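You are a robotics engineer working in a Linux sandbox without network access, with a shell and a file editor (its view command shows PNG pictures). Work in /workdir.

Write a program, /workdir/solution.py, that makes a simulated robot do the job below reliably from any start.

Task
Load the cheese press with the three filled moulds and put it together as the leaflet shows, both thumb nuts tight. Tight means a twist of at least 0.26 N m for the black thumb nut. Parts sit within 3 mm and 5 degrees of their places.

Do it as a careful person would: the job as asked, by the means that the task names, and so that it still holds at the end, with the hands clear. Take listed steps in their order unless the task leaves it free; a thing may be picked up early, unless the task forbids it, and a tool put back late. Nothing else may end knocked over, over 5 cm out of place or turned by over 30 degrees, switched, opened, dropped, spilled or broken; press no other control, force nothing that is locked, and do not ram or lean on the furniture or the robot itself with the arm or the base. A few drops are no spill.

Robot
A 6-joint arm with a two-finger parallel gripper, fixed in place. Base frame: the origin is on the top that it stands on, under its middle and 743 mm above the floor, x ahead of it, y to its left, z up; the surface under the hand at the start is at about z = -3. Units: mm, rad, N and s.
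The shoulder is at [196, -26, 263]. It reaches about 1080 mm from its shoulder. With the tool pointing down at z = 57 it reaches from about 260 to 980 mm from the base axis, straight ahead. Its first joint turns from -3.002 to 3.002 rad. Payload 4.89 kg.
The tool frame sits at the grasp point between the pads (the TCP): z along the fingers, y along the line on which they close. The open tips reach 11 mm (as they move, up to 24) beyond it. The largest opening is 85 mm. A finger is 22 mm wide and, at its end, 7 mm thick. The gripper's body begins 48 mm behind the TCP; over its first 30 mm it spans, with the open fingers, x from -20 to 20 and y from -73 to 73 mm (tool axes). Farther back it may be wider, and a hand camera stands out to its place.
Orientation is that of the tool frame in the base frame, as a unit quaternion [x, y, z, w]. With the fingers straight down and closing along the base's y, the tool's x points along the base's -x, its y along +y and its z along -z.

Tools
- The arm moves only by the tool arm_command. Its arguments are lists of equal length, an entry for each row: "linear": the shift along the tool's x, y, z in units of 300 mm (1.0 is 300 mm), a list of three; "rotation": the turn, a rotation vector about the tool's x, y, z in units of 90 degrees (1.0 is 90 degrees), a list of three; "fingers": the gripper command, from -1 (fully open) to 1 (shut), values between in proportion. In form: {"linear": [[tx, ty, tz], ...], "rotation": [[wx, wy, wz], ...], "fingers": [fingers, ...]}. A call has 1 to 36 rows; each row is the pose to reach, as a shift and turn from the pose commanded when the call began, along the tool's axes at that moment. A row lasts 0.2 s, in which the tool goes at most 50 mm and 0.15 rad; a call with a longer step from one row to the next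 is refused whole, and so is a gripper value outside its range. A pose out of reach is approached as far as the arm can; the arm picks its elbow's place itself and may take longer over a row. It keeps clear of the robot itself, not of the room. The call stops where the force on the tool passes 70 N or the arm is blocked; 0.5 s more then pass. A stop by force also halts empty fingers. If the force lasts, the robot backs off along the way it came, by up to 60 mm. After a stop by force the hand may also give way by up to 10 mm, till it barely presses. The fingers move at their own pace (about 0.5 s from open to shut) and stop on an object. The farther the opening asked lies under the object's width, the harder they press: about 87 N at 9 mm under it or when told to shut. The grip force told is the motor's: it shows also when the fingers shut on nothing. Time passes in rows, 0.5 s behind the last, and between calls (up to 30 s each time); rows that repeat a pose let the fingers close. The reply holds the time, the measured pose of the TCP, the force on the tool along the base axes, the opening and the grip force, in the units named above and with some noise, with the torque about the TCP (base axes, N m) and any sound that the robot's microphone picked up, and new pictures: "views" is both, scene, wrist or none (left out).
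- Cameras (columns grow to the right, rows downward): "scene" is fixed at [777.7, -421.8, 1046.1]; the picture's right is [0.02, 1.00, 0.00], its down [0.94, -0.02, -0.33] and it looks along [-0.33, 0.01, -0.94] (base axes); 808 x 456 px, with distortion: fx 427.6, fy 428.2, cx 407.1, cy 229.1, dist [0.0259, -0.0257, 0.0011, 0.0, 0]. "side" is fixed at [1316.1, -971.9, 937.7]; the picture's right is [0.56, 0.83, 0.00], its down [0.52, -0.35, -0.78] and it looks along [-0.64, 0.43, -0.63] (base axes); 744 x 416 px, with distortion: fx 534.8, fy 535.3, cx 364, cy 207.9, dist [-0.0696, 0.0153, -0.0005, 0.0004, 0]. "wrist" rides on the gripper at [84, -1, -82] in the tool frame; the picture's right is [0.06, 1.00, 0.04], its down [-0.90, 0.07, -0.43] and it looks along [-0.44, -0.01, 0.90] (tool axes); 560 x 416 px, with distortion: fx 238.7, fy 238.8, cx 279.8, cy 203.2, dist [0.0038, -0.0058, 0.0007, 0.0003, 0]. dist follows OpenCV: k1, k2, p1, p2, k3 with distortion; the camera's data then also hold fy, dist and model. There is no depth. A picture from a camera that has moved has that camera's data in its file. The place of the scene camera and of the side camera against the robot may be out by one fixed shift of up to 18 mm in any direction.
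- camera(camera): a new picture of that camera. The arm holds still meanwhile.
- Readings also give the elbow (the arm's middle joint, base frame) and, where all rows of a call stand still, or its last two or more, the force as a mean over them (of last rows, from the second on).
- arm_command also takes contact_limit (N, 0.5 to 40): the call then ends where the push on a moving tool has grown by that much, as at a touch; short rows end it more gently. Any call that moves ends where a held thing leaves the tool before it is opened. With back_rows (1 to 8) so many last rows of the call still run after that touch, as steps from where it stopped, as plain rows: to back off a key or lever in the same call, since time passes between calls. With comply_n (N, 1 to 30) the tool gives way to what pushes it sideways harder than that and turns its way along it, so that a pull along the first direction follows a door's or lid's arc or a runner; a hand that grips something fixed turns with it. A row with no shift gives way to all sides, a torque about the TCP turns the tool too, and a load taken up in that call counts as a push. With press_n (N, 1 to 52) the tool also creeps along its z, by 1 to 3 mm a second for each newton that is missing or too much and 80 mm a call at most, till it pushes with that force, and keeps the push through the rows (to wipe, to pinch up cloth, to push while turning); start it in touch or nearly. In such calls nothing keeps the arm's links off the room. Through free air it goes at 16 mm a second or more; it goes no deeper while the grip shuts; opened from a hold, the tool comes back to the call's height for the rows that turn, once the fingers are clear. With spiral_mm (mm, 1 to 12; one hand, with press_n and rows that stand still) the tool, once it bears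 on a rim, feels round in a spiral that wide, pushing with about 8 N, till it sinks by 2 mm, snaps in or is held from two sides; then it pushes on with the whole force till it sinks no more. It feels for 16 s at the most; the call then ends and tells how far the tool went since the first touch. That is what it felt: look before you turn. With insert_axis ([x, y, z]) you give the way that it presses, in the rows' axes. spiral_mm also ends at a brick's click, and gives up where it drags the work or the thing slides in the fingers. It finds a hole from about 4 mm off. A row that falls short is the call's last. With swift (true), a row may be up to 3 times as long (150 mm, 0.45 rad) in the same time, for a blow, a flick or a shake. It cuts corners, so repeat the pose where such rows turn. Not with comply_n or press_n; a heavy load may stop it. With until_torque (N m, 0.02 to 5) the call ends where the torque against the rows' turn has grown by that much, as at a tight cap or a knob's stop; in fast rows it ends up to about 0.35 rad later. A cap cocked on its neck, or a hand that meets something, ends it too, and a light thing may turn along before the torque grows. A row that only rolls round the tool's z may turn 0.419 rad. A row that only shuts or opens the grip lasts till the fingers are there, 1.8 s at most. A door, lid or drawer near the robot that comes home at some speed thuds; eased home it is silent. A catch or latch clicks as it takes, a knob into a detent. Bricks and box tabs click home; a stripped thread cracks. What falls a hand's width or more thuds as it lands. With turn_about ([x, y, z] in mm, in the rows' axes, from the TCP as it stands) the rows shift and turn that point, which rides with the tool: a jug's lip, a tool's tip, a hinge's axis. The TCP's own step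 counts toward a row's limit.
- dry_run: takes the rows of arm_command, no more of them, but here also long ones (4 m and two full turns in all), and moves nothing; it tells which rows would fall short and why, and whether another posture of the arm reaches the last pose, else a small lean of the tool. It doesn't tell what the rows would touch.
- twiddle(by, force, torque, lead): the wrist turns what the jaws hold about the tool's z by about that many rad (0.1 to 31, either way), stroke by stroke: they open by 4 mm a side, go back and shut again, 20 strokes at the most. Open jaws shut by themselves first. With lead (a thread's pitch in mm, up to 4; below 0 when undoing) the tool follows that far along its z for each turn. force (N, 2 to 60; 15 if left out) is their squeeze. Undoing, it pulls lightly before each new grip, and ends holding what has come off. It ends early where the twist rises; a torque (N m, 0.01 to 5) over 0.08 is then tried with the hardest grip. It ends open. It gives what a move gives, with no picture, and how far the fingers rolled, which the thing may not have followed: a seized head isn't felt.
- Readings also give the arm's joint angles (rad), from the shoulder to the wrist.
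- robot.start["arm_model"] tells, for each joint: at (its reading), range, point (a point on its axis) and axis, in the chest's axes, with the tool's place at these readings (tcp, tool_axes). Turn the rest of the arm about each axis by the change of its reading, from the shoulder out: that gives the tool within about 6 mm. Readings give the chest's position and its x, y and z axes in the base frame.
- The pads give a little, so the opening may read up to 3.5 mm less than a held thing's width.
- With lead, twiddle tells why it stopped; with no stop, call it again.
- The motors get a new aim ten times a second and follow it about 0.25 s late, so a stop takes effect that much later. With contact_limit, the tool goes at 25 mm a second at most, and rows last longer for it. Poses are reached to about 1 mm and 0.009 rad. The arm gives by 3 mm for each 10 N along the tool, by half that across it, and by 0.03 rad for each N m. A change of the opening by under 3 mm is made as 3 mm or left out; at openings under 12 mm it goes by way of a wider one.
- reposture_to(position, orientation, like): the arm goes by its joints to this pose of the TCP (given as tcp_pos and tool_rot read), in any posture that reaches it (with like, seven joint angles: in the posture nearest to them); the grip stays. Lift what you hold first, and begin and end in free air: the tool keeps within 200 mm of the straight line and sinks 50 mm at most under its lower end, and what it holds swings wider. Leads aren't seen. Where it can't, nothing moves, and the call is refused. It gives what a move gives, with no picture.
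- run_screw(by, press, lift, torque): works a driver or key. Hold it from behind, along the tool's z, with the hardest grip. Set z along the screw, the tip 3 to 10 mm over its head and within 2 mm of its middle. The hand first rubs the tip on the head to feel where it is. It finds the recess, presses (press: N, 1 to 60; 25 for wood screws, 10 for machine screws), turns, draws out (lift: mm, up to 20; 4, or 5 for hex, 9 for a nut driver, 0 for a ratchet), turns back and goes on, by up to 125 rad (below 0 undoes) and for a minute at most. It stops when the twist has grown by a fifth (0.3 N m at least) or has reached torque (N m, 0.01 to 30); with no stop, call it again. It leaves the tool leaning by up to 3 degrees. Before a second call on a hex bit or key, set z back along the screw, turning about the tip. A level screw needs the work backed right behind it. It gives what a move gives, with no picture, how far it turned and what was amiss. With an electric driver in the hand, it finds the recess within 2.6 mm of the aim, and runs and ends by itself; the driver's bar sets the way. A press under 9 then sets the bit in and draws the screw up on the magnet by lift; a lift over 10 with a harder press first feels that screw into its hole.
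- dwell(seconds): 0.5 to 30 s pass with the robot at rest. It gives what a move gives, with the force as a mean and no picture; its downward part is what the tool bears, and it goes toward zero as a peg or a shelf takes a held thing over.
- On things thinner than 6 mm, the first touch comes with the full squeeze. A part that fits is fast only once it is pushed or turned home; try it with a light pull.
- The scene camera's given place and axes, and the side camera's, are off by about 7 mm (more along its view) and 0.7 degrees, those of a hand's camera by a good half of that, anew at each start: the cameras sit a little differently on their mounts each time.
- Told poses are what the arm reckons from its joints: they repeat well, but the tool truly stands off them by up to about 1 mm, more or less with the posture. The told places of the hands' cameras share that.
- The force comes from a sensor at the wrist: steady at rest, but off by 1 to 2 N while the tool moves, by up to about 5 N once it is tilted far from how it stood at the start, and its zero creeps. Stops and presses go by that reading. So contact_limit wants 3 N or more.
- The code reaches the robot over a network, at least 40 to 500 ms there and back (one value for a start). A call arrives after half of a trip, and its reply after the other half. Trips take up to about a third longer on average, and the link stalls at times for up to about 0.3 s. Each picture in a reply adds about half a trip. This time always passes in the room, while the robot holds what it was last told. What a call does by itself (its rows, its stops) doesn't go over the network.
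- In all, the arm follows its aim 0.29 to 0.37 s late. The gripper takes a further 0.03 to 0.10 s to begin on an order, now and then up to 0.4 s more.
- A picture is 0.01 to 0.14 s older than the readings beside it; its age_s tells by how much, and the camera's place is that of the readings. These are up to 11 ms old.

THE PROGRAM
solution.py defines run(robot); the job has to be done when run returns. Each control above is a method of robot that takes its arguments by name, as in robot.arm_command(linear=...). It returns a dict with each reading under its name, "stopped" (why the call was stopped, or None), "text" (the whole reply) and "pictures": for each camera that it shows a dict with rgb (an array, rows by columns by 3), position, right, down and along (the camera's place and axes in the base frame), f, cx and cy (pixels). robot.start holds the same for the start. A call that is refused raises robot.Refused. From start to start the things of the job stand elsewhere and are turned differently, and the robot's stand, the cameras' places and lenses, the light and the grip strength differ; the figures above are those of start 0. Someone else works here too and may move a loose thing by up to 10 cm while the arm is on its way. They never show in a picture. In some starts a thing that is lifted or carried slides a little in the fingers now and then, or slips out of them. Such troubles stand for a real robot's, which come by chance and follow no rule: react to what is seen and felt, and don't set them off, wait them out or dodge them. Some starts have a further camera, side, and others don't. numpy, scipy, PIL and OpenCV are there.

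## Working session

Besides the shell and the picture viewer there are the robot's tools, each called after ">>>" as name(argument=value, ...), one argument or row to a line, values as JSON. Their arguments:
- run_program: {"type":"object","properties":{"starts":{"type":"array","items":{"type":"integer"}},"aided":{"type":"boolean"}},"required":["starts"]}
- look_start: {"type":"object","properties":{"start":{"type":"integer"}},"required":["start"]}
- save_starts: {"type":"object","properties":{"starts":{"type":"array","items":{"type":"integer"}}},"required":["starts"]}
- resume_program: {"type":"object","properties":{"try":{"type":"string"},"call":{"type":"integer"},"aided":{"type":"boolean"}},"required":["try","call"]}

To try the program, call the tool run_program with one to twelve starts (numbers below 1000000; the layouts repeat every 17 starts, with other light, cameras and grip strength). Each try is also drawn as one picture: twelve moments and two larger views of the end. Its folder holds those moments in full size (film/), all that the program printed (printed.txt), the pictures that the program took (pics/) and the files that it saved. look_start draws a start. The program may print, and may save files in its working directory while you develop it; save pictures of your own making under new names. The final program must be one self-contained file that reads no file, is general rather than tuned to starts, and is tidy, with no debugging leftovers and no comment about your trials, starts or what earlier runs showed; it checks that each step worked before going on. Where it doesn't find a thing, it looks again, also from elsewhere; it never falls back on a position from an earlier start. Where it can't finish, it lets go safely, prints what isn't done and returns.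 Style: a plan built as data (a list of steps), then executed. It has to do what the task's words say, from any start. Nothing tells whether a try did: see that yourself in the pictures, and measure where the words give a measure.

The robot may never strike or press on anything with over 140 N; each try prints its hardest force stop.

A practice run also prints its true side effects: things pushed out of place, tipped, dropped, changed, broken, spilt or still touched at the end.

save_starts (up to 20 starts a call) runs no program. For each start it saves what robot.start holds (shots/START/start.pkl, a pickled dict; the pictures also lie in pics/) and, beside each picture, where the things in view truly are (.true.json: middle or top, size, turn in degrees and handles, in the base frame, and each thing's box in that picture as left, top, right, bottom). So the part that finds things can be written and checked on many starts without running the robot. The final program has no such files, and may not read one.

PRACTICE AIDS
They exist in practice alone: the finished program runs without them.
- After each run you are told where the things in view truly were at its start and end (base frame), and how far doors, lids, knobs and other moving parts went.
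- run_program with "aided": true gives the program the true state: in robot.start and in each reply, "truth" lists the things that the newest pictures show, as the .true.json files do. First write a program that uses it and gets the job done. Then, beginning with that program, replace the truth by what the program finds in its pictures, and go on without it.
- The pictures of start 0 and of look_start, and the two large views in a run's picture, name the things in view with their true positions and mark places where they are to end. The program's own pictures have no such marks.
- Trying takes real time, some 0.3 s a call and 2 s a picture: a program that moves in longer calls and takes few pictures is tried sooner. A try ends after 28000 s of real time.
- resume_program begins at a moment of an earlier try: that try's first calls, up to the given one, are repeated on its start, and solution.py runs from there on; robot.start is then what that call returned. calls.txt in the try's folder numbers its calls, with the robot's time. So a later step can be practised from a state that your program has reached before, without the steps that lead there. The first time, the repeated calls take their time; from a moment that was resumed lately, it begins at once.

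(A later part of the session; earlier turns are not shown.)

```bash
cd /workdir && cat dev/c_shapes.py dev/d_see.py
```

```text
# --------------------------------------------------------------------------------------- shapes

class Box:
    def __init__(self, x, y, z):
        self.low, self.high = np.sort(np.array([x, y, z], float), axis=1).T

    def edges(self, spacing):
        for k in range(3):
            count = max(2, int((self.high[k] - self.low[k]) / spacing))
            share = (np.arange(count) + 1) / (count + 1)
            i, j = (k + 1) % 3, (k + 2) % 3
            for a, b in itertools.product((self.low, self.high), repeat=2):
                points = np.empty((count, 3))
                points[:, i], points[:, j] = a[i], b[j]
                points[:, k] = self.low[k] + share * (self.high[k] - self.low[k])
                yield points, np.tile(np.eye(3)[k], (count, 1))

    def outline(self, eye, spacing):
        return ()

    def hides(self, eye, points):
        way = points - eye + 1e-9
        a, b = (self.low + 0.05 - eye) / way, (self.high - 0.05 - eye) / way
        enter, leave = np.minimum(a, b).max(-1), np.maximum(a, b).min(-1)
        return (enter < leave) & (enter < 1) & (leave > 0)

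    def distance(self, points):
        out = np.maximum(self.low - points, points - self.high)
        return norm(np.maximum(out, 0)) + np.minimum(out.max(-1), 0)

    def skin(self, spacing):
        axes = [np.linspace(a, b, 2 + int((b - a) / spacing)) for a, b in zip(self.low, self.high)]
        points = np.stack(np.meshgrid(*axes), -1).reshape(-1, 3)
        return points[self.distance(points) > -1e-6]


class Ring:
    """The rim of a hole or a recess."""

    def __init__(self, radius, z, x=0.0):
        self.radius, self.z, self.middle = radius, np.atleast_1d(z), np.array([x, 0.0, 0.0])

    def edges(self, spacing):
        count = max(20, int(2 * np.pi * self.radius / spacing))
        angle = np.arange(count) * 2 * np.pi / count
        for z in self.z:
            yield self.middle + z * UP + self.radius * heading(angle), heading(angle + np.pi / 2)

    def outline(self, eye, spacing):
        return ()

    def hides(self, eye, points):
        return np.zeros(len(points), bool)

    def skin(self, spacing):
        return np.zeros((0, 3))


class Drum(Ring):
    """A cylinder along z."""

    def outline(self, eye, spacing):
        x, y = (eye - self.middle)[:2]
        if np.hypot(x, y) > 1.1 * self.radius:
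            z = np.linspace(*self.z, 4 + int(np.ptp(self.z) / spacing))[1:-1]
            for sign in (-1, 1):
                angle = np.arctan2(y, x) + sign * np.arccos(self.radius / np.hypot(x, y))
                yield self.middle + self.radius * heading(angle) + z[:, None] * UP, np.tile(UP, (len(z), 1))

    def hides(self, eye, points, inset=0.05):
        start, way = eye - self.middle, points - eye + 1e-9
        a, b = (way[:, :2] ** 2).sum(1), way[:, :2] @ start[:2]
        root = np.sqrt(np.maximum(b * b - a * (start[:2] @ start[:2] - (self.radius - inset) ** 2), 0))
        low, high = (self.z[0] + 0.05 - eye[2]) / way[:, 2], (self.z[1] - 0.05 - eye[2]) / way[:, 2]
        enter = np.maximum((-b - root) / a, np.minimum(low, high))
        leave = np.minimum((-b + root) / a, np.maximum(low, high))
        return (enter < leave) & (enter < 1) & (leave > 0)

    def skin(self, spacing):
        count = 4 * int(np.ceil(1.6 * self.radius / spacing + 0.5))
        ring = self.middle + self.radius * heading(np.arange(count) * 2 * np.pi / count)
        return np.vstack([ring + z * UP for z in np.linspace(*self.z, 2 + int(np.ptp(self.z) / spacing))])


class Star(Drum):
    """A knob with eight lobes, one of them on x."""

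    def __init__(self, radius, flats, z):
        super().__init__(radius, z)
        self.depth = radius - flats

    def edges(self, spacing):
        angle = (np.arange(64) + 0.5) * np.pi / 32
        rim = (self.radius - self.depth * np.abs(np.sin(4 * angle)))[:, None] * heading(angle)
        for z in self.z:
            yield rim + z * UP, unit(np.roll(rim, -1, 0) - np.roll(rim, 1, 0))

    def outline(self, eye, spacing):
        return ()

    def hides(self, eye, points):
        return super().hides(eye, points, self.depth + 0.05)


class Shape:
    """A thing at scale 1, made of simple solids."""

    def __init__(self, name, solids, spacing):
        self.name, self.solids, self.spacing = name, solids, spacing
        self.lines = [line for solid in solids for line in solid.edges(spacing)]
        self.skin = np.vstack([solid.skin(2 * spacing) for solid in solids])
        self.bounds = Box(*zip(self.skin.min(0), self.skin.max(0)))
        self.length, self.width, self.height = self.bounds.high - self.bounds.low

    def hides(self, eye, points):
        return np.any([solid.hides(eye, points) for solid in self.solids], 0)

    def edges(self, eye):
        """Points, directions and line numbers of the edges that can be seen from the eye."""
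        lines = self.lines + [line for solid in self.solids for line in solid.outline(eye, self.spacing)]
        points, along = (np.vstack(column) for column in zip(*lines))
        number = np.repeat(np.arange(len(lines)), [len(line[0]) for line in lines])
        seen = ~self.hides(eye, points)
        return points[seen], along[seen], number[seen]


def slab(length, width, z, x=0.0, y=0.0):
    return Box((x - length / 2, x + length / 2), (y - width / 2, y + width / 2), z)


def ramp(x, zero, one):
    return np.clip((x - zero) / (one - zero), 0, 1)


class Kind(Shape):
    """A kind of part.

    face: height of its top face; colour: how well tones (red, blue, light) suit it; period: the turn
    after which it looks the same (0: round); grip: its width between the pads; tips: the height on it
    that the finger tips go down to; squeeze: how far under its width the fingers are sent; halo: the
    radius at which its colour has to be gone.
    """

    def __init__(self, name, solids, spacing, face, colour, period=0.0, grip=0.0, tips=0.0, squeeze=0.0, halo=0.0):
        super().__init__(name, solids, spacing)
        self.face, self.colour, self.period = face, colour, period
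        self.grip, self.tips, self.squeeze, self.halo = grip, tips, squeeze, halo
        self.long = period == np.pi


PLATE, POST_X, POST_TOP, PITCH = 10.0, 122.0, 164.0, 68.0
SIGNS = (-1, 1)
BASE = Kind("press base",
            [slab(290, 110, (0, PLATE))]
            + [slab(22, 5, (PLATE, 15.3), 75.6 * a, 33.7 * b) for a in SIGNS for b in SIGNS]
            + [slab(5, 39.5, (PLATE, 15.3), 105.8 * a) for a in SIGNS]
            + [Drum(3.75, (16, POST_TOP), POST_X * a) for a in SIGNS],
            3.5, PLATE, lambda red, blue, light: ramp(np.maximum(red, blue), -0.02, -0.1) * ramp(light, 20, 35), np.pi)
BLOCK = Kind("drip block", [slab(204.3, 60.3, (0, 18))] + [Ring(25.55, 18, PITCH * k) for k in (-1, 0, 1)],
             3.0, 18, lambda red, blue, light: ramp(np.hypot(red, blue), 0.22, 0.12) * ramp(light, 70, 120),
             np.pi, grip=60, tips=4, squeeze=7)
MOULD = Kind("mould", [Drum(25, (0, 60)), Ring(22, 60)],
             2.5, 60, lambda red, blue, light: ramp(blue, -0.04, -0.12) * ramp(abs(red - 0.06), 0.2, 0.11),
             grip=50, tips=30, squeeze=4)
FOLLOWER = Kind("follower", [Drum(21, (0, 10)), Drum(10.9, (10, 38))],
                2.0, 38, lambda red, blue, light: ramp(blue - red, 0.15, 0.32) * ramp(blue, 0.03, 0.1),
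                grip=22, tips=24, squeeze=6)
WOOD = Kind("wooden bar", [slab(274, 29.8, (0, 16))] + [Ring(4.75, 16, POST_X * a) for a in SIGNS],
            3.0, 16, lambda red, blue, light: ramp(red, 0.1, 0.28) * ramp(blue, -0.03, -0.12),
            np.pi, grip=30, tips=2, squeeze=10)
SPRING = Kind("spring", [Drum(9.4, (0, 32)), Ring(4.6, 32)],
              1.6, 32, lambda red, blue, light: ramp((red + 0.8 * blue) * np.sqrt(light), 2.6, 4.4) * ramp(red, 0.2, 0.35),
              grip=19, tips=15, squeeze=5, halo=22)
STEEL = Kind("steel bar", [slab(274, 22.1, (0, 6))] + [Ring(4.9, 6, POST_X * a) for a in SIGNS],
             3.0, 6, lambda red, blue, light: ramp(np.hypot(red, blue), 0.3, 0.16) * ramp(light, 20, 40),
             np.pi, grip=22, tips=-3, squeeze=10)
NUT = Kind("thumb nut", [Drum(9, (0, 14.5)), Star(18.8, 17.25, (14.5, 24.5))],
           1.6, 24.5, lambda red, blue, light: ramp(np.hypot(red, blue), 0.4, 0.22) * 1.2 * np.log(270 / (light + 10)),
           np.pi / 4, grip=35, tips=13, squeeze=5, halo=27)
LEAFLET = Shape("leaflet", [Box((-200, 200), (2, 289), (-0.2, 0.1)), Box((11, 182), (15, 79), (0.1, 0.3))], 6.0)
LEAFLET_SLOPE = np.radians(61.5)


class Thing:
    """A shape with its pose and scale."""

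    def __init__(self, kind, T, scale, score=0.0):
        self.kind, self.T, self.scale, self.score = kind, T, scale, score
        self.at = T[:3, 3]
        self.matrix = T @ np.diag([scale, scale, scale, 1.0])

    def moved(self, T):
        return Thing(self.kind, T, self.scale, self.score)

    def point(self, local):
        return apply(self.matrix, local)

    def local(self, points):
        return apply(np.linalg.inv(self.matrix), points)

    def hides(self, eye, points):
        return self.kind.hides(self.local(eye), self.local(points))


# --------------------------------------------------------------------------------------- seeing

def hand_boxes(opening):
    """The fingers, their links, the gripper's body and the camera, in the tool frame."""
    half = opening / 2
    tip = finger_reach(opening)
    sizes = [(11, half, half + 7.5, 20, 0), (11, half, half + 14, 38, 20), (19, max(half - 14, 0), half + 31, 62, 38)]
    return [Box((-x, x), (sign * inner, sign * outer), (tip - back, tip - front))
            for x, inner, outer, back, front in sizes for sign in SIGNS] + [
        Box((-20, 20), (-55 - 0.43 * half, 55 + 0.43 * half), (-100, tip - 62)),
        Box((-55, 40), (-42, 42), (-150, -78)), Box((40, 104), (-20, 20), (-125, -72))]


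def finger_reach(opening):
    """How far the finger tips stand beyond the TCP."""
    return np.sqrt(57.0 ** 2 - (opening / 2 - 6) ** 2) - 33.3


class View:
    """A picture and the place it was taken from."""

    def __init__(self, picture, opening=None):
        self.rgb = cv2.GaussianBlur(picture["rgb"].astype(np.float32), (0, 0), 0.7)
        self.told = np.eye(4)
        self.told[:3] = np.transpose([picture[key] for key in ("right", "down", "along", "position")])
        self.told = pose(self.told[:3, 3], turn_of(self.told))
        self.T = self.told
        self.tool = None
        self.opening = opening
        self.focal = np.array([picture["f"], picture.get("fy", picture["f"])])
        self.centre = np.array([picture["cx"], picture["cy"]])
        self.dist = np.array(picture.get("dist", np.zeros(5)), float)
        self.cast = np.zeros(2)

    def tones(self):
        """Red and blue against green, free of the camera's colour cast, and the brightness."""
        log = np.log(self.rgb + 8)
        return log[..., 0] - log[..., 1] - self.cast[0], log[..., 2] - log[..., 1] - self.cast[1], self.rgb.mean(-1)

    def colour_cast(self, around):
        """The commonest tone around a point, which is that of the steel table."""
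        points = grid(around, 330, 6).reshape(-1, 3)
        tones = self.sample(self.project(points), np.dstack(self.tones()).astype(np.float32))[self.shows(points)]
        tones = tones[(tones[:, 2] > 45) & (tones[:, 2] < 235), :2] + self.cast
        cast = np.zeros(2)
        for width in (0.15, 0.1, 0.06, 0.04, 0.04):
            weight = np.exp(-0.5 * (norm(tones - cast) / width) ** 2)
            cast = weight @ tones / (weight.sum() + 1e-9)
        return cast

    def pixels(self, local):
        """Where points, given in the camera's frame, show."""
        xy = np.clip(local[..., :2] / np.maximum(local[..., 2:], 1e-3), -1.7, 1.7)
        x, y = xy[..., 0], xy[..., 1]
        k1, k2, p1, p2, k3 = self.dist
        r2 = x * x + y * y
        gain = 1 + r2 * (k1 + r2 * (k2 + r2 * k3))
        bent = np.stack([x * gain + 2 * p1 * x * y + p2 * (r2 + 2 * x * x),
                         y * gain + p1 * (r2 + 2 * y * y) + 2 * p2 * x * y], -1)
        corner = 1.15 * norm(self.centre / self.focal)
        return np.where(r2[..., None] < corner ** 2, bent, xy * 2) * self.focal + self.centre

    def project(self, points):
        return self.pixels(apply(inverse(self.T), points))

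    def rays(self, pixels):
        plain = (np.array(pixels, float).reshape(-1, 1, 2) - self.centre) / self.focal
        xy = cv2.undistortPoints(plain, np.eye(3), self.dist)[:, 0]
        return np.c_[xy, np.ones(len(xy))] @ self.T[:3, :3].T

    def middle(self):
        """Where the camera's axis meets the level of the robot's foot."""
        return self.T[:3, 3] - self.T[:3, 2] * self.T[2, 3] / self.T[2, 2]

    def shows(self, points, margin=3):
        """Which points lie in the picture and are not behind the hand."""
        pixels = self.project(points)
        size = np.array(self.rgb.shape[1::-1])
        good = np.all((pixels > margin) & (pixels < size - 1 - margin), -1)
        if self.tool is not None:
            to_tool = inverse(self.tool)
            eye, local = apply(to_tool, self.T[:3, 3]), apply(to_tool, points)
            for box in hand_boxes(self.opening)[:7]:
                good &= ~Box(*zip(box.low - 1.5, box.high + 1.5)).hides(eye, local)
        return good

    def sample(self, pixels, image=None):
        image = self.rgb if image is None else image
        flat = pixels.reshape(-1, pixels.shape[-2], 2).astype(np.float32)
        values = cv2.remap(image, flat, None, cv2.INTER_LINEAR, borderMode=cv2.BORDER_REPLICATE)
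        return values.reshape(pixels.shape[:-1] + image.shape[2:])

    def edges_near(self, pixels, normals, reach):
        """The offset along each normal to the likeliest edge, and that edge's contrast."""
        steps = np.arange(-np.ceil(2 * reach) - 2, np.ceil(2 * reach) + 3) / 2
        across = pixels[:, None] + steps[:, None] * normals[:, None]
        along = (normals[:, ::-1] * (1, -1))[:, None]
        profile = sum(self.sample(across + k * along) for k in (-1.2, 0, 1.2)) / 3
        slope = norm(profile[:, 2:] - profile[:, :-2])
        left, middle, right = slope[:, :-2], slope[:, 1:-1], slope[:, 2:]
        worth = middle * (middle >= left) * (middle > right) * np.exp(-(steps[2:-2] / reach) ** 2)
        pick = np.arange(len(pixels)), worth.argmax(1)
        fine = 0.25 * (right[pick] - left[pick]) / np.maximum(2 * middle[pick] - left[pick] - right[pick], 1e-6)
        found = worth[pick] > 0
        return np.where(found, steps[2:-2][pick[1]] + fine, reach), middle[pick] * found


class Match:
    """A shape's edges, paired with the edges next to them in one view."""

    def __init__(self, shape, view, to_camera, reach, others):
        self.view = view
        points, along, number = shape.edges(np.linalg.inv(to_camera)[:3, 3])
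        world = apply(view.T @ to_camera, points)
        seen = view.shows(world)
        for other in others:
            seen &= ~other.hides(view.T[:3, 3], world)
        self.points, along, self.number = points[seen], along[seen], number[seen]
        self.pixels = view.pixels(apply(to_camera, self.points))
        run = view.pixels(apply(to_camera, self.points + along * 0.5)) - self.pixels
        self.normals = unit(run)[:, ::-1] * (1, -1)
        self.offset = self.contrast = self.share = np.zeros(len(self.points))
        if len(self.points):
            self.offset, self.contrast = view.edges_near(self.pixels, self.normals, reach)
            gap = self.pixels[:, None] - self.pixels
            crowded = ((self.number[:, None] != self.number) & (norm(gap) < 4 + shape.spacing * norm(run)[:, None])
                       & (np.abs((gap * self.normals[:, None]).sum(-1)) < 3)).any(1)
            self.share = np.minimum(norm(run) * shape.spacing, 1) * np.where(crowded, 0.25, 1)
            self.share *= np.where(self.points[:, 2] < 0.01, 0.3, 1)
        self.weight = self.share * self.contrast ** 2 / (self.contrast ** 2 + 8.0 ** 2)

    def errors(self, to_camera):
        moved = self.view.pixels(apply(to_camera, self.points)) - self.pixels
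        return (moved * self.normals).sum(1) - self.offset


class Fit:
    """Fits a shape's edges to views.

    place(x, view) gives the matrix from the shape to the camera; x is expected within spread of 0.
    """

    def __init__(self, shape, views, place, spread, reaches=(6, 4, 3, 2, 2), others=()):
        spread = np.asarray(spread, float)
        free = np.flatnonzero(spread)
        self.x = np.zeros(len(spread))

        def errors(x):
            return np.concatenate([match.errors(place(x, match.view)) for match in self.matches])

        for reach in reaches:
            self.matches = [Match(shape, view, place(self.x, view), reach, others) for view in views]
            weight = np.concatenate([match.weight for match in self.matches])
            error = errors(self.x)
            slopes = np.stack([(errors(self.x + 0.01 * step) - error) * 100 for step in np.diag(spread)[free]], 1)
            change = np.zeros(len(free))
            for width in np.geomspace(reach, max(0.12 * reach, 0.35), 6):
                trust = weight / (1 + ((error + slopes @ change) / width) ** 2)
                change = -np.linalg.solve(slopes.T @ (slopes * trust[:, None]) + np.eye(len(free)),
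                                          slopes.T @ (trust * error) + self.x[free] / spread[free])
            self.x[free] += change * spread[free]
        self.error = errors(self.x)
        share = np.concatenate([match.share for match in self.matches])
        self.amount = share.sum()
        self.support = (weight * np.exp(-(self.error / 1.2) ** 2)).sum() / max(self.amount, 8)
```

```bash
cd /workdir && cat dev/e_find.py dev/f_cell.py
```

```text
def grid(middle, radius, step):
    ticks = np.arange(-int(radius / step), int(radius / step) + 1) * step
    return np.stack(np.meshgrid(ticks, ticks, [0.0]), -1)[:, :, 0] + middle


def face_pattern(kind):
    """The edges of a part's top face with angles and weights, and spots to weigh its colour at."""
    groups = {}
    for points, along in kind.lines:
        if np.all(np.abs(points[:, 2] - kind.face) < 0.01):
            way = int(abs(along[0, 0])) if np.ptp(along, axis=0).max() < 0.01 else "round"
            groups.setdefault(way, []).append(np.c_[points[:, :2], np.arctan2(along[:, 1], along[:, 0])])
    groups = {way: np.vstack(lines) for way, lines in groups.items()}
    weight = np.concatenate([np.full(len(rows), (0.5 if way == 0 else 1) / len(rows)) for way, rows in groups.items()])
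    edges = np.vstack(list(groups.values()))
    half = edges[:, :2].max(0) * ((0.9, 0.7) if kind.long else 0.55)
    inside = np.stack(np.meshgrid(np.linspace(-1, 1, 25 if kind.long else 5), np.linspace(-1, 1, 5)), -1) * half
    spots = inside.reshape(-1, 2)
    shares = np.full(len(spots), 1 / len(spots))
    if kind.halo:
        spots = np.vstack([spots, kind.halo * heading(np.arange(24) * np.pi / 12)[:, :2]])
        shares = np.r_[shares, np.full(24, -1 / 24)]
    return edges[:, :2], edges[:, 2], weight / weight.sum(), spots, shares


def search(view, kind, scale, around, radius, count=1, blind=()):
    """The likeliest places, best first, of a part that stands upright on the level of `around`."""
    top = np.asarray(around, float) + kind.face * scale * UP
    step = np.clip((view.T[2, 3] - top[2]) / view.focal[0], 1.8 if kind.long else 1.2, 2.2 if kind.long else 1.8)
    step *= 2 if kind is BASE else 1
    points = grid(top, radius + max(0.55 * kind.length, kind.halo) * scale, step)
    flat, size = points.reshape(-1, 3), points.shape[:2]
    seen = view.shows(flat)
    for thing in blind:
        seen[seen] = ~thing.hides(view.T[:3, 3], flat[seen])
    seen = seen.reshape(size).astype(np.float32)
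    pixels = view.project(points)
    plan = view.sample(pixels)
    gx, gy = (cv2.Sobel(plan, -1, *order, scale=0.125) for order in ((1, 0), (0, 1)))
    gain = seen / ((gx * gx + gy * gy).sum(-1) + 6.0 ** 2)
    bends = [cv2.GaussianBlur(part.sum(-1) * gain, (0, 0), 0.7) for part in (gy * gy - gx * gx, -2 * gx * gy)]
    tint = view.sample(pixels, kind.colour(*view.tones()).astype(np.float32)) * seen
    edges, angles, weight, inside, shares = face_pattern(kind)
    half = int(max(norm(edges).max(), kind.halo) * scale / step) + 2

    def gather(image, spots, values, yaw):
        kernel = np.zeros((2 * half + 1,) * 2, np.float32)
        cells = np.rint(spots @ upright((0, 0, 0), yaw)[:2, :2].T * scale / step).astype(int) + half
        np.add.at(kernel, (cells[:, 1], cells[:, 0]), values)
        return cv2.filter2D(image, -1, kernel, borderType=cv2.BORDER_CONSTANT)

    best, best_yaw = np.zeros(size, np.float32), np.zeros(size)
    for yaw in np.linspace(0, kind.period, 1 + int(kind.period * half / 2.2), endpoint=False):
        score = (gather(bends[0], edges, weight * np.cos(2 * (angles + yaw)), yaw)
                 + gather(bends[1], edges, weight * np.sin(2 * (angles + yaw)), yaw))
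        score = np.maximum(score, 0) * np.minimum(1.25 * gather(tint, inside, shares, yaw), 1)
        best_yaw[score > best] = yaw
        best = np.maximum(best, score)
    best[norm(points - top) > radius] = 0
    found = []
    while len(found) < count and best.max() > 0.1:
        cell = np.unravel_index(best.argmax(), size)
        found.append(Thing(kind, upright(points[cell] - kind.face * scale * UP, best_yaw[cell]), scale, best[cell]))
        best[norm(points - points[cell]) < 0.8 * kind.width * scale] = 0
    return found


def refine(thing, views, slack=6.0, depth=8.0, turn=0.1, tilt=0.0, reaches=(6, 4, 3, 2, 2), others=()):
    """The thing, moved to where its edges show; its score is the share of them that was found."""
    pivot = thing.point((0, 0, thing.kind.face))

    def trial(x):
        return thing.moved(pose(pivot + x[:3], x[3:]) @ pose(-pivot) @ thing.T)

    spread = (slack, slack, depth, tilt, tilt, turn if thing.kind.period else 0)
    fit = Fit(thing.kind, views, lambda x, view: inverse(view.T) @ trial(x).matrix, spread, reaches, others)
    result = trial(fit.x)
    result.score = fit.support
    return result


def find_leaflet(views, base):
    """The leaflet on its stand, found by the dark panel at its lower right."""
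    panel = LEAFLET.solids[1]
    middle = (panel.low + panel.high) / 2
    slope = pose(turn=(LEAFLET_SLOPE, 0, 0))
    level = base.at[2] + apply(slope, middle)[2]
    corners = np.array([[x, y, 0] for x, y in itertools.product(*zip(panel.low[:2], panel.high[:2]))])
    guesses = []
    for view in views:
        red, blue, light = view.tones()
        dark = (light < 0.55 * ndimage.maximum_filter(light, 25)) & (red < 0.0) & (red + blue < -0.12)
        dark = cv2.morphologyEx(dark.astype(np.uint8), cv2.MORPH_CLOSE, np.ones((5, 5)))
        for contour in cv2.findContours(dark, cv2.RETR_EXTERNAL, cv2.CHAIN_APPROX_SIMPLE)[0]:
            hull = cv2.convexHull(contour).astype(np.float32)
            area = cv2.contourArea(hull)
            if area < 400:
                continue
            moments = cv2.moments(hull)
            ray = view.rays([moments["m10"] / moments["m00"], moments["m01"] / moments["m00"]])[0]
            spot = view.T[:3, 3] + ray * (level - view.T[2, 3]) / min(ray[2], -1e-3)
            if not 130 < norm(spot - base.at) < 800:
                continue
            for yaw in np.radians(np.arange(0, 360, 3)):
                T = upright((0, 0, 0), yaw) @ slope
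                T = shifted(T, spot - apply(T, middle))
                if (view.T[:3, 3] - spot) @ T[:3, 2] > 0:
                    quad = cv2.convexHull(view.project(apply(T, corners)).astype(np.float32))
                    common = cv2.intersectConvexConvex(hull, quad)[0]
                    guesses.append((common / max(area + cv2.contourArea(quad) - common, area), T))
    tried, best = [], None
    for overlap, T in sorted(guesses, key=lambda guess: -guess[0]):
        if overlap < 0.5 or len(tried) == 6:
            break
        if any(np.abs(T - other)[:3, 3].max() < 10 for other in tried):
            continue
        tried.append(T)

        def trial(x, T=T):
            spot = apply(T, middle) * (1, 1, 0)
            return Thing(LEAFLET, upright(spot + (x[0], x[1], 0), x[2]) @ pose(-spot) @ T, 1 + x[3])

        fit = Fit(LEAFLET, views, lambda x, view: inverse(view.T) @ trial(x).matrix, (15, 15, 0.1, 0.04),
                  (12, 9, 7, 5, 4, 3))
        if fit.support > (best.score if best else 0.3):
            best = trial(fit.x)
            best.score = fit.support
    return best


# ------------------------------------------------------------------------------- the work place

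LIES_AT = {BLOCK: 7, MOULD: 3, FOLLOWER: 3, WOOD: 18, SPRING: 4, STEEL: 18, NUT: 4}
WIDE = 85.0
HIGH = 330.0


class Cell:
    """What is known of the table, and ways across it that touch nothing."""

    def __init__(self, robot, wanted):
        self.robot = robot
        self.arm = Arm(robot)
        self.linkage = self.arm.linkage
        self.wanted = wanted
        self.mounts = []
        self.mount_error = np.eye(4)
        self.casts, self.offsets = {}, {}
        self.base = self.leaflet = self.held = self.plate = None
        self.loose, self.fitted = [], {}

    # Pictures

    def look(self):
        view = View(self.robot.camera(camera="wrist")["pictures"]["wrist"], self.arm.opening)
        self.mounts.append(inverse(self.arm.T) @ view.told)
        mount = np.mean(self.mounts, 0)
        view.tool = view.told @ inverse(pose(mount[:3, 3], turn_of(mount)))
        view.T = view.told @ self.mount_error
        view.cast = self.casts.get("wrist", view.cast)
        return view

    def overview(self, camera="scene"):
        view = View(self.robot.camera(camera=camera)["pictures"][camera])
        view.T = shifted(view.told, self.offsets.get(camera, 0))
        view.cast = view.colour_cast(self.base.at if self.base else view.middle())
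        return view

    def missing(self, kind):
        return self.wanted.count(kind) - sum(thing.kind is kind for thing in self.fitted.values())

    def fixtures(self):
        return [thing for thing in (self.base, self.leaflet, *self.fitted.values()) if thing]

    def is_loose(self, thing):
        taken = any(other.kind is thing.kind and norm((other.at - thing.at)[:2]) < 12 for other in self.fitted.values())
        return not taken and 230 < norm((thing.at - self.linkage.origin)[:2]) < 1130

    def survey(self, kinds, camera="scene"):
        """Notes roughly where the loose parts are."""
        view = self.overview(camera)
        for kind in kinds:
            found = search(view, kind, self.base.scale, self.base.at + LIES_AT[kind] * UP, 480 if kind.long else 680,
                           self.missing(kind) + 2, self.fixtures()[1:] + [self.arm])
            found = [thing for thing in found if self.is_loose(thing) and thing.score > 0.2]
            self.loose = [thing for thing in self.loose if thing.kind is not kind] + found[:self.missing(kind)]

    def scan(self, view, around, radius):
        """Brings the loose parts around a point up to date from a picture of the hand's camera."""
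        for kind, level in LIES_AT.items():
            if not self.missing(kind):
                continue
            old = [thing for thing in self.loose if thing.kind is kind]
            if len(old) >= self.missing(kind) and all(norm(thing.at - around) > radius + 130 for thing in old):
                continue
            middle = np.r_[around[:2], self.base.at[2] + level]
            found = []
            for guess in search(view, kind, self.base.scale, middle, radius, self.missing(kind) + 1, self.fixtures()[1:]):
                if guess.score > 0.35:
                    thing = refine(guess, [view], depth=4, tilt=0.02 * kind.long, reaches=(4, 3, 2, 2))
                    thing.score = np.sqrt(thing.score * guess.score)
                    if thing.score > 0.52 and self.is_loose(thing):
                        found.append(thing)
            found.sort(key=lambda thing: -thing.score)
            unseen = [thing for thing in old
                      if all(norm(thing.at - new.at) > 25 for new in found)
                      and (norm(thing.at - middle) > radius - 20 or not self.in_view(thing, view))]
            self.loose = [thing for thing in self.loose if thing.kind is not kind] + (found + unseen)[:self.missing(kind)]

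    def in_view(self, thing, view):
        points = thing.point(thing.kind.skin[::5])
        return view.shows(points, 12).mean() > 0.9 and unit(view.T[:3, 3] - thing.at)[2] > 0.8

    # Room

    def obstacles(self, but=None):
        things = [thing for thing in self.fixtures() + self.loose if thing is not but]
        return np.vstack([np.zeros((0, 3))] + [thing.point(thing.kind.skin) for thing in things])

    def gaps(self, T, opening, points):
        """The room left around the fingers and around the rest of the hand."""
        local = apply(inverse(T), points)
        local = local[np.all(np.abs(local - (25, 0, -60)) < (110, 105, 120), 1)]
        gaps = []
        for box in hand_boxes(opening):
            gaps.append(box.distance(local).min(initial=30.0))
            if len(gaps) > 4:
                lowest = T[2, 3] + np.minimum(box.low * T[2, :3], box.high * T[2, :3]).sum()
                gaps.append(lowest - self.base.at[2] - 15)
        return min(gaps[:4]), min(gaps[4:])

    def arm_cost(self, T, points):
        """A price for the links coming near things; infinite out of reach."""
        state = self.linkage.solve(T, 4)
        if state is None or abs(state[0]) > self.linkage.roll_limit + 0.04:
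            return np.inf
        points = points[points[:, 2] > self.base.at[2] + 100]
        gaps = np.array([line_distance(points, a, b).min(initial=500.0) - radius for a, b, radius in state[1]])
        return 1.2 * max(0, 3 - gaps[0]) + 0.3 * max(0, 15 - gaps[1:].min()) ** 2

    def route_cost(self, stops, opening, points):
        poses = [self.arm.T]
        for stop in stops:
            leg = self.linkage.line(poses[-1], stop, 25.0)
            if leg is None:
                return np.inf
            poses += leg
        cost = 0.3 * len(poses)
        for T in poses[1:]:
            near = points[(norm(points - T[:3, 3]) < 230) & (points[:, 2] > T[2, 3] - 110)]
            gap = min(self.gaps(T, opening, near))
            if self.held:
                held = self.held.moved(T @ self.held.T)
                gap = min(gap, held.kind.bounds.distance(held.local(near)).min(initial=30.0))
            cost += 0.3 * max(0, 20 - gap) ** 2 + 1000 * (gap < -2) + 0.3 * self.arm_cost(T, points)
        return cost

    def raised(self, T, height):
        """The pose lifted to a height, and drawn toward the robot as far as it has to be."""
        T = shifted(T, max(height - T[2, 3], 0) * UP)
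        inward = unit((self.linkage.origin - T[:3, 3]) * (1, 1, 0))
        return next((U for U in (shifted(T, k * inward) for k in range(0, 250, 5)) if self.linkage.solve(U, 6)), T)

    def travel(self, goal, opening=None):
        points = self.obstacles()
        opening = None if self.held else opening
        width = max(self.arm.opening, opening or 0)
        routes = [[goal]] + [[self.raised(self.arm.T, height), self.raised(goal, height), goal]
                             for height in self.base.at[2] + np.array([130, 175, 220, 255, 290, 350])]
        costs = [self.route_cost(route, width, points) for route in routes]
        if min(costs) == np.inf:
            raise Trouble("there is no way to a pose")
        if not self.arm.move(*routes[np.argmin(costs)], opening=opening, step=30.0 if self.held else 45.0):
            raise Trouble(f"the arm was stopped on its way ({self.arm.reply['stopped']})")
        if norm((goal - self.arm.aim)[:3, 3]) > 1.5:
            self.arm.move(goal)

    def reachable(self, T):
        """The pose, or the nearest one turned about the vertical that the last joint allows."""
        turned = (upright(T[:3, 3], turn) @ pose(-T[:3, 3]) @ T for turn in (0, 0.15, -0.15, 0.3, -0.3))
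        return next((U for U in turned if self.linkage.reaches(U)), None)

    # The press

    def spot_base(self, view, around, radius):
        scales = [self.base.scale] if self.base else (0.93, 1.0, 1.07)
        found = [thing for scale in scales for thing in search(view, BASE, scale, around, radius)]
        return max((thing for thing in found if thing.score > 0.25), key=lambda thing: thing.score, default=None)

    def view_press(self, stands):
        """Pictures from poses (x, y, z, yaw, lean) in the frame of the base, in the order that turns the hand least."""
        poses = [self.reachable(self.base.T @ hand(stand[:3], *np.radians(stand[3:]))) for stand in stands]
        poses = sorted((T for T in poses if T is not None), key=lambda T: self.linkage.solve(T)[0],
                       reverse=self.arm.roll > 0)
        views = []
        for T in poses:
            self.travel(T, WIDE)
            views.append(self.look())
        return views

    def calibrate(self, views, reaches):
        """Fits the base's pose, the parts' scale and the error of the camera's mount to the views."""
        base, error = self.base, self.mount_error

        def trial(x):
            T = base.T @ upright(x[:3], x[3])
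            if self.plate is not None:
                T[2, 3] = self.plate - PLATE * (base.scale + x[4])
            return Thing(BASE, T, base.scale + x[4]), error @ pose(x[5:8], x[8:])

        def place(x, view):
            thing, mount = trial(x)
            return inverse(view.told @ mount) @ thing.matrix

        fit = Fit(BASE, views, place, (10, 10, 10, 0.1, 0.05, 4, 4, 4, 0.008, 0.008, 0.008), reaches)
        self.base, self.mount_error = trial(fit.x)
        for view in views:
            view.T = view.told @ self.mount_error
        return min(refine(self.base, [view], 0.01, 0.01, 1e-4, reaches=(2,)).score for view in views)

    def sight_press(self):
        """A first idea of where the base stands."""
        self.base = self.plate = None
        stands = [self.arm.T] + [hand(self.linkage.origin * (1, 1, 0) + 620 * heading(angle), angle + np.pi)
                                 for angle in np.radians([10, -30, -70, 45])]
        for T in stands:
            self.arm.move(self.raised(self.arm.T, HIGH), self.raised(T, HIGH), opening=WIDE)
            for take in (self.overview, self.look):
                view = take()
                self.base = self.spot_base(view, view.middle(), 500)
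                if self.base:
                    return
        raise Trouble("the press base is not to be seen")

    def find_press(self):
        self.sight_press()
        self.arm.move(self.raised(hand(self.base.at, np.arctan2(*-self.base.at[1::-1])), HIGH))
        first = self.look()
        first.cast = self.casts["wrist"] = first.colour_cast(self.base.at)
        guess, self.base = self.base, None
        self.base = self.spot_base(first, guess.at, 150)
        if not self.base:
            raise Trouble("the press base is not where it seemed to be")
        views = self.view_press([(70, 0, 235, 0, -18), (0, 30, 235, 90, 12), (-70, 0, 235, 180, -18), (0, -30, 235, 270, 12)])
        if self.calibrate(views, (12, 10, 8, 6, 4, 3, 2, 2)) < 0.4:
            raise Trouble("the pictures of the press base do not agree")
        self.leaflet = find_leaflet(views + [first], self.base)
        views += self.view_press([(55, 0, 185, 0, -12), (0, -10, 95, 90, 0), (-55, 0, 185, 180, -12), (0, 10, 95, 270, 0)])
        self.calibrate(views, (4, 3, 2))
        self.feel_plate()
        if self.calibrate(views, (4, 3, 2, 2, 2)) < 0.4:
            raise Trouble("the pictures of the press base do not agree")

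    def feel_plate(self):
        """Touches the base, which tells how far the camera sits from the finger tips."""
        stands = [self.reachable(self.base.T @ hand(55 * UP, sign * np.pi / 2)) for sign in SIGNS]
        self.travel(min((T for T in stands if T is not None), key=lambda T: abs(self.linkage.solve(T)[0] - self.arm.roll)), 20)
        if self.arm.shift(-36 * UP, step=1.0, contact_limit=4):
            raise Trouble("the fingers did not meet the press base")
        self.plate = self.arm.T[2, 3] - finger_reach(self.arm.opening)
        rise = (self.plate - self.base.point(PLATE * UP)[2]) * UP
        camera = self.arm.T @ self.mounts[0]
        self.mount_error = pose(rise @ camera[:3, :3]) @ self.mount_error
        self.arm.shift(40 * UP)

    def move_base(self, T):
        change = T @ inverse(self.base.T)
        self.base = self.base.moved(upright(T[:3, 3], yaw_of(T)))
        self.fitted = {key: thing.moved(change @ thing.T) for key, thing in self.fitted.items()}

    def see_base(self, views, guess, reaches):
        held = [self.held.moved(view.tool @ self.held.T) for view in views if self.held]
        return refine(guess, views, 6, 0.01, 0.05, reaches=reaches, others=list(self.fitted.values()) + held)

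    def refind_base(self):
        """Looks for the press anew, from both of its long sides."""
        views = self.view_press([(0, 70, 250, 90, 0), (0, -70, 250, 270, 0)])
        guesses = [self.base] + [thing for view in views for thing in search(view, BASE, self.base.scale, self.base.at, 150, 2)]
        seen = max((self.see_base(views, guess, (8, 6, 4, 3, 2, 2)) for guess in guesses), key=lambda thing: thing.score)
        if seen.score < 0.3:
            raise Trouble("the press is not to be found any more")
        old = yaw_of(self.base.T)
        self.move_base(upright(seen.at, old + wrap(yaw_of(seen.T) - old, np.pi)))

    def check_base(self, view, spots):
        """Follows a shift of the press. True if the spots on it are about where they were thought to be."""
        seen = self.see_base([view], self.base, (3, 2, 2))
        wider = self.see_base([view], self.base, (9, 6, 4, 3, 2, 2))
        seen = wider if wider.score > seen.score + 0.05 else seen
        if seen.score < 0.3:
            self.refind_base()
            return False
        still = norm(seen.point(spots) - self.base.point(spots)).max() < 1.5
        self.move_base(0.6 * self.base.T + 0.4 * seen.T if still else seen.T)
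        return still

    def stand_back(self):
        """Takes the arm to where it covers least of the table for the fixed camera."""
        eye = np.array(self.robot.start["pictures"]["scene"]["position"])
        table = grid(self.base.at, 480, 40).reshape(-1, 3)
        out = (self.base.at - self.linkage.origin)[:2]
        table = table[(norm(table - self.base.at) < 480) & ((table - self.base.at)[:, :2] @ unit(out) > -250)]
        points, options = self.obstacles(), []
        for angle in np.arctan2(out[1], out[0]) + np.radians(np.arange(-30, 61, 15)):
            T = hand(self.linkage.origin * (1, 1, 0) + 400 * heading(angle) + HIGH * UP, angle + np.pi)
            options.append((100 * self.arm.hides(eye, table, T).mean() + self.arm_cost(T, points), T))
        self.travel(min(options, key=lambda option: option[0])[1], WIDE)

    def find_parts(self):
        self.stand_back()
        view = self.overview()
        seen = self.spot_base(view, self.base.at, 60)
        if seen:
            self.offsets["scene"] = self.offsets.get("scene", 0) + self.base.at - seen.at
        self.leaflet = self.leaflet or find_leaflet([self.overview()], self.base)
        self.survey([kind for kind in LIES_AT if self.missing(kind)])
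```

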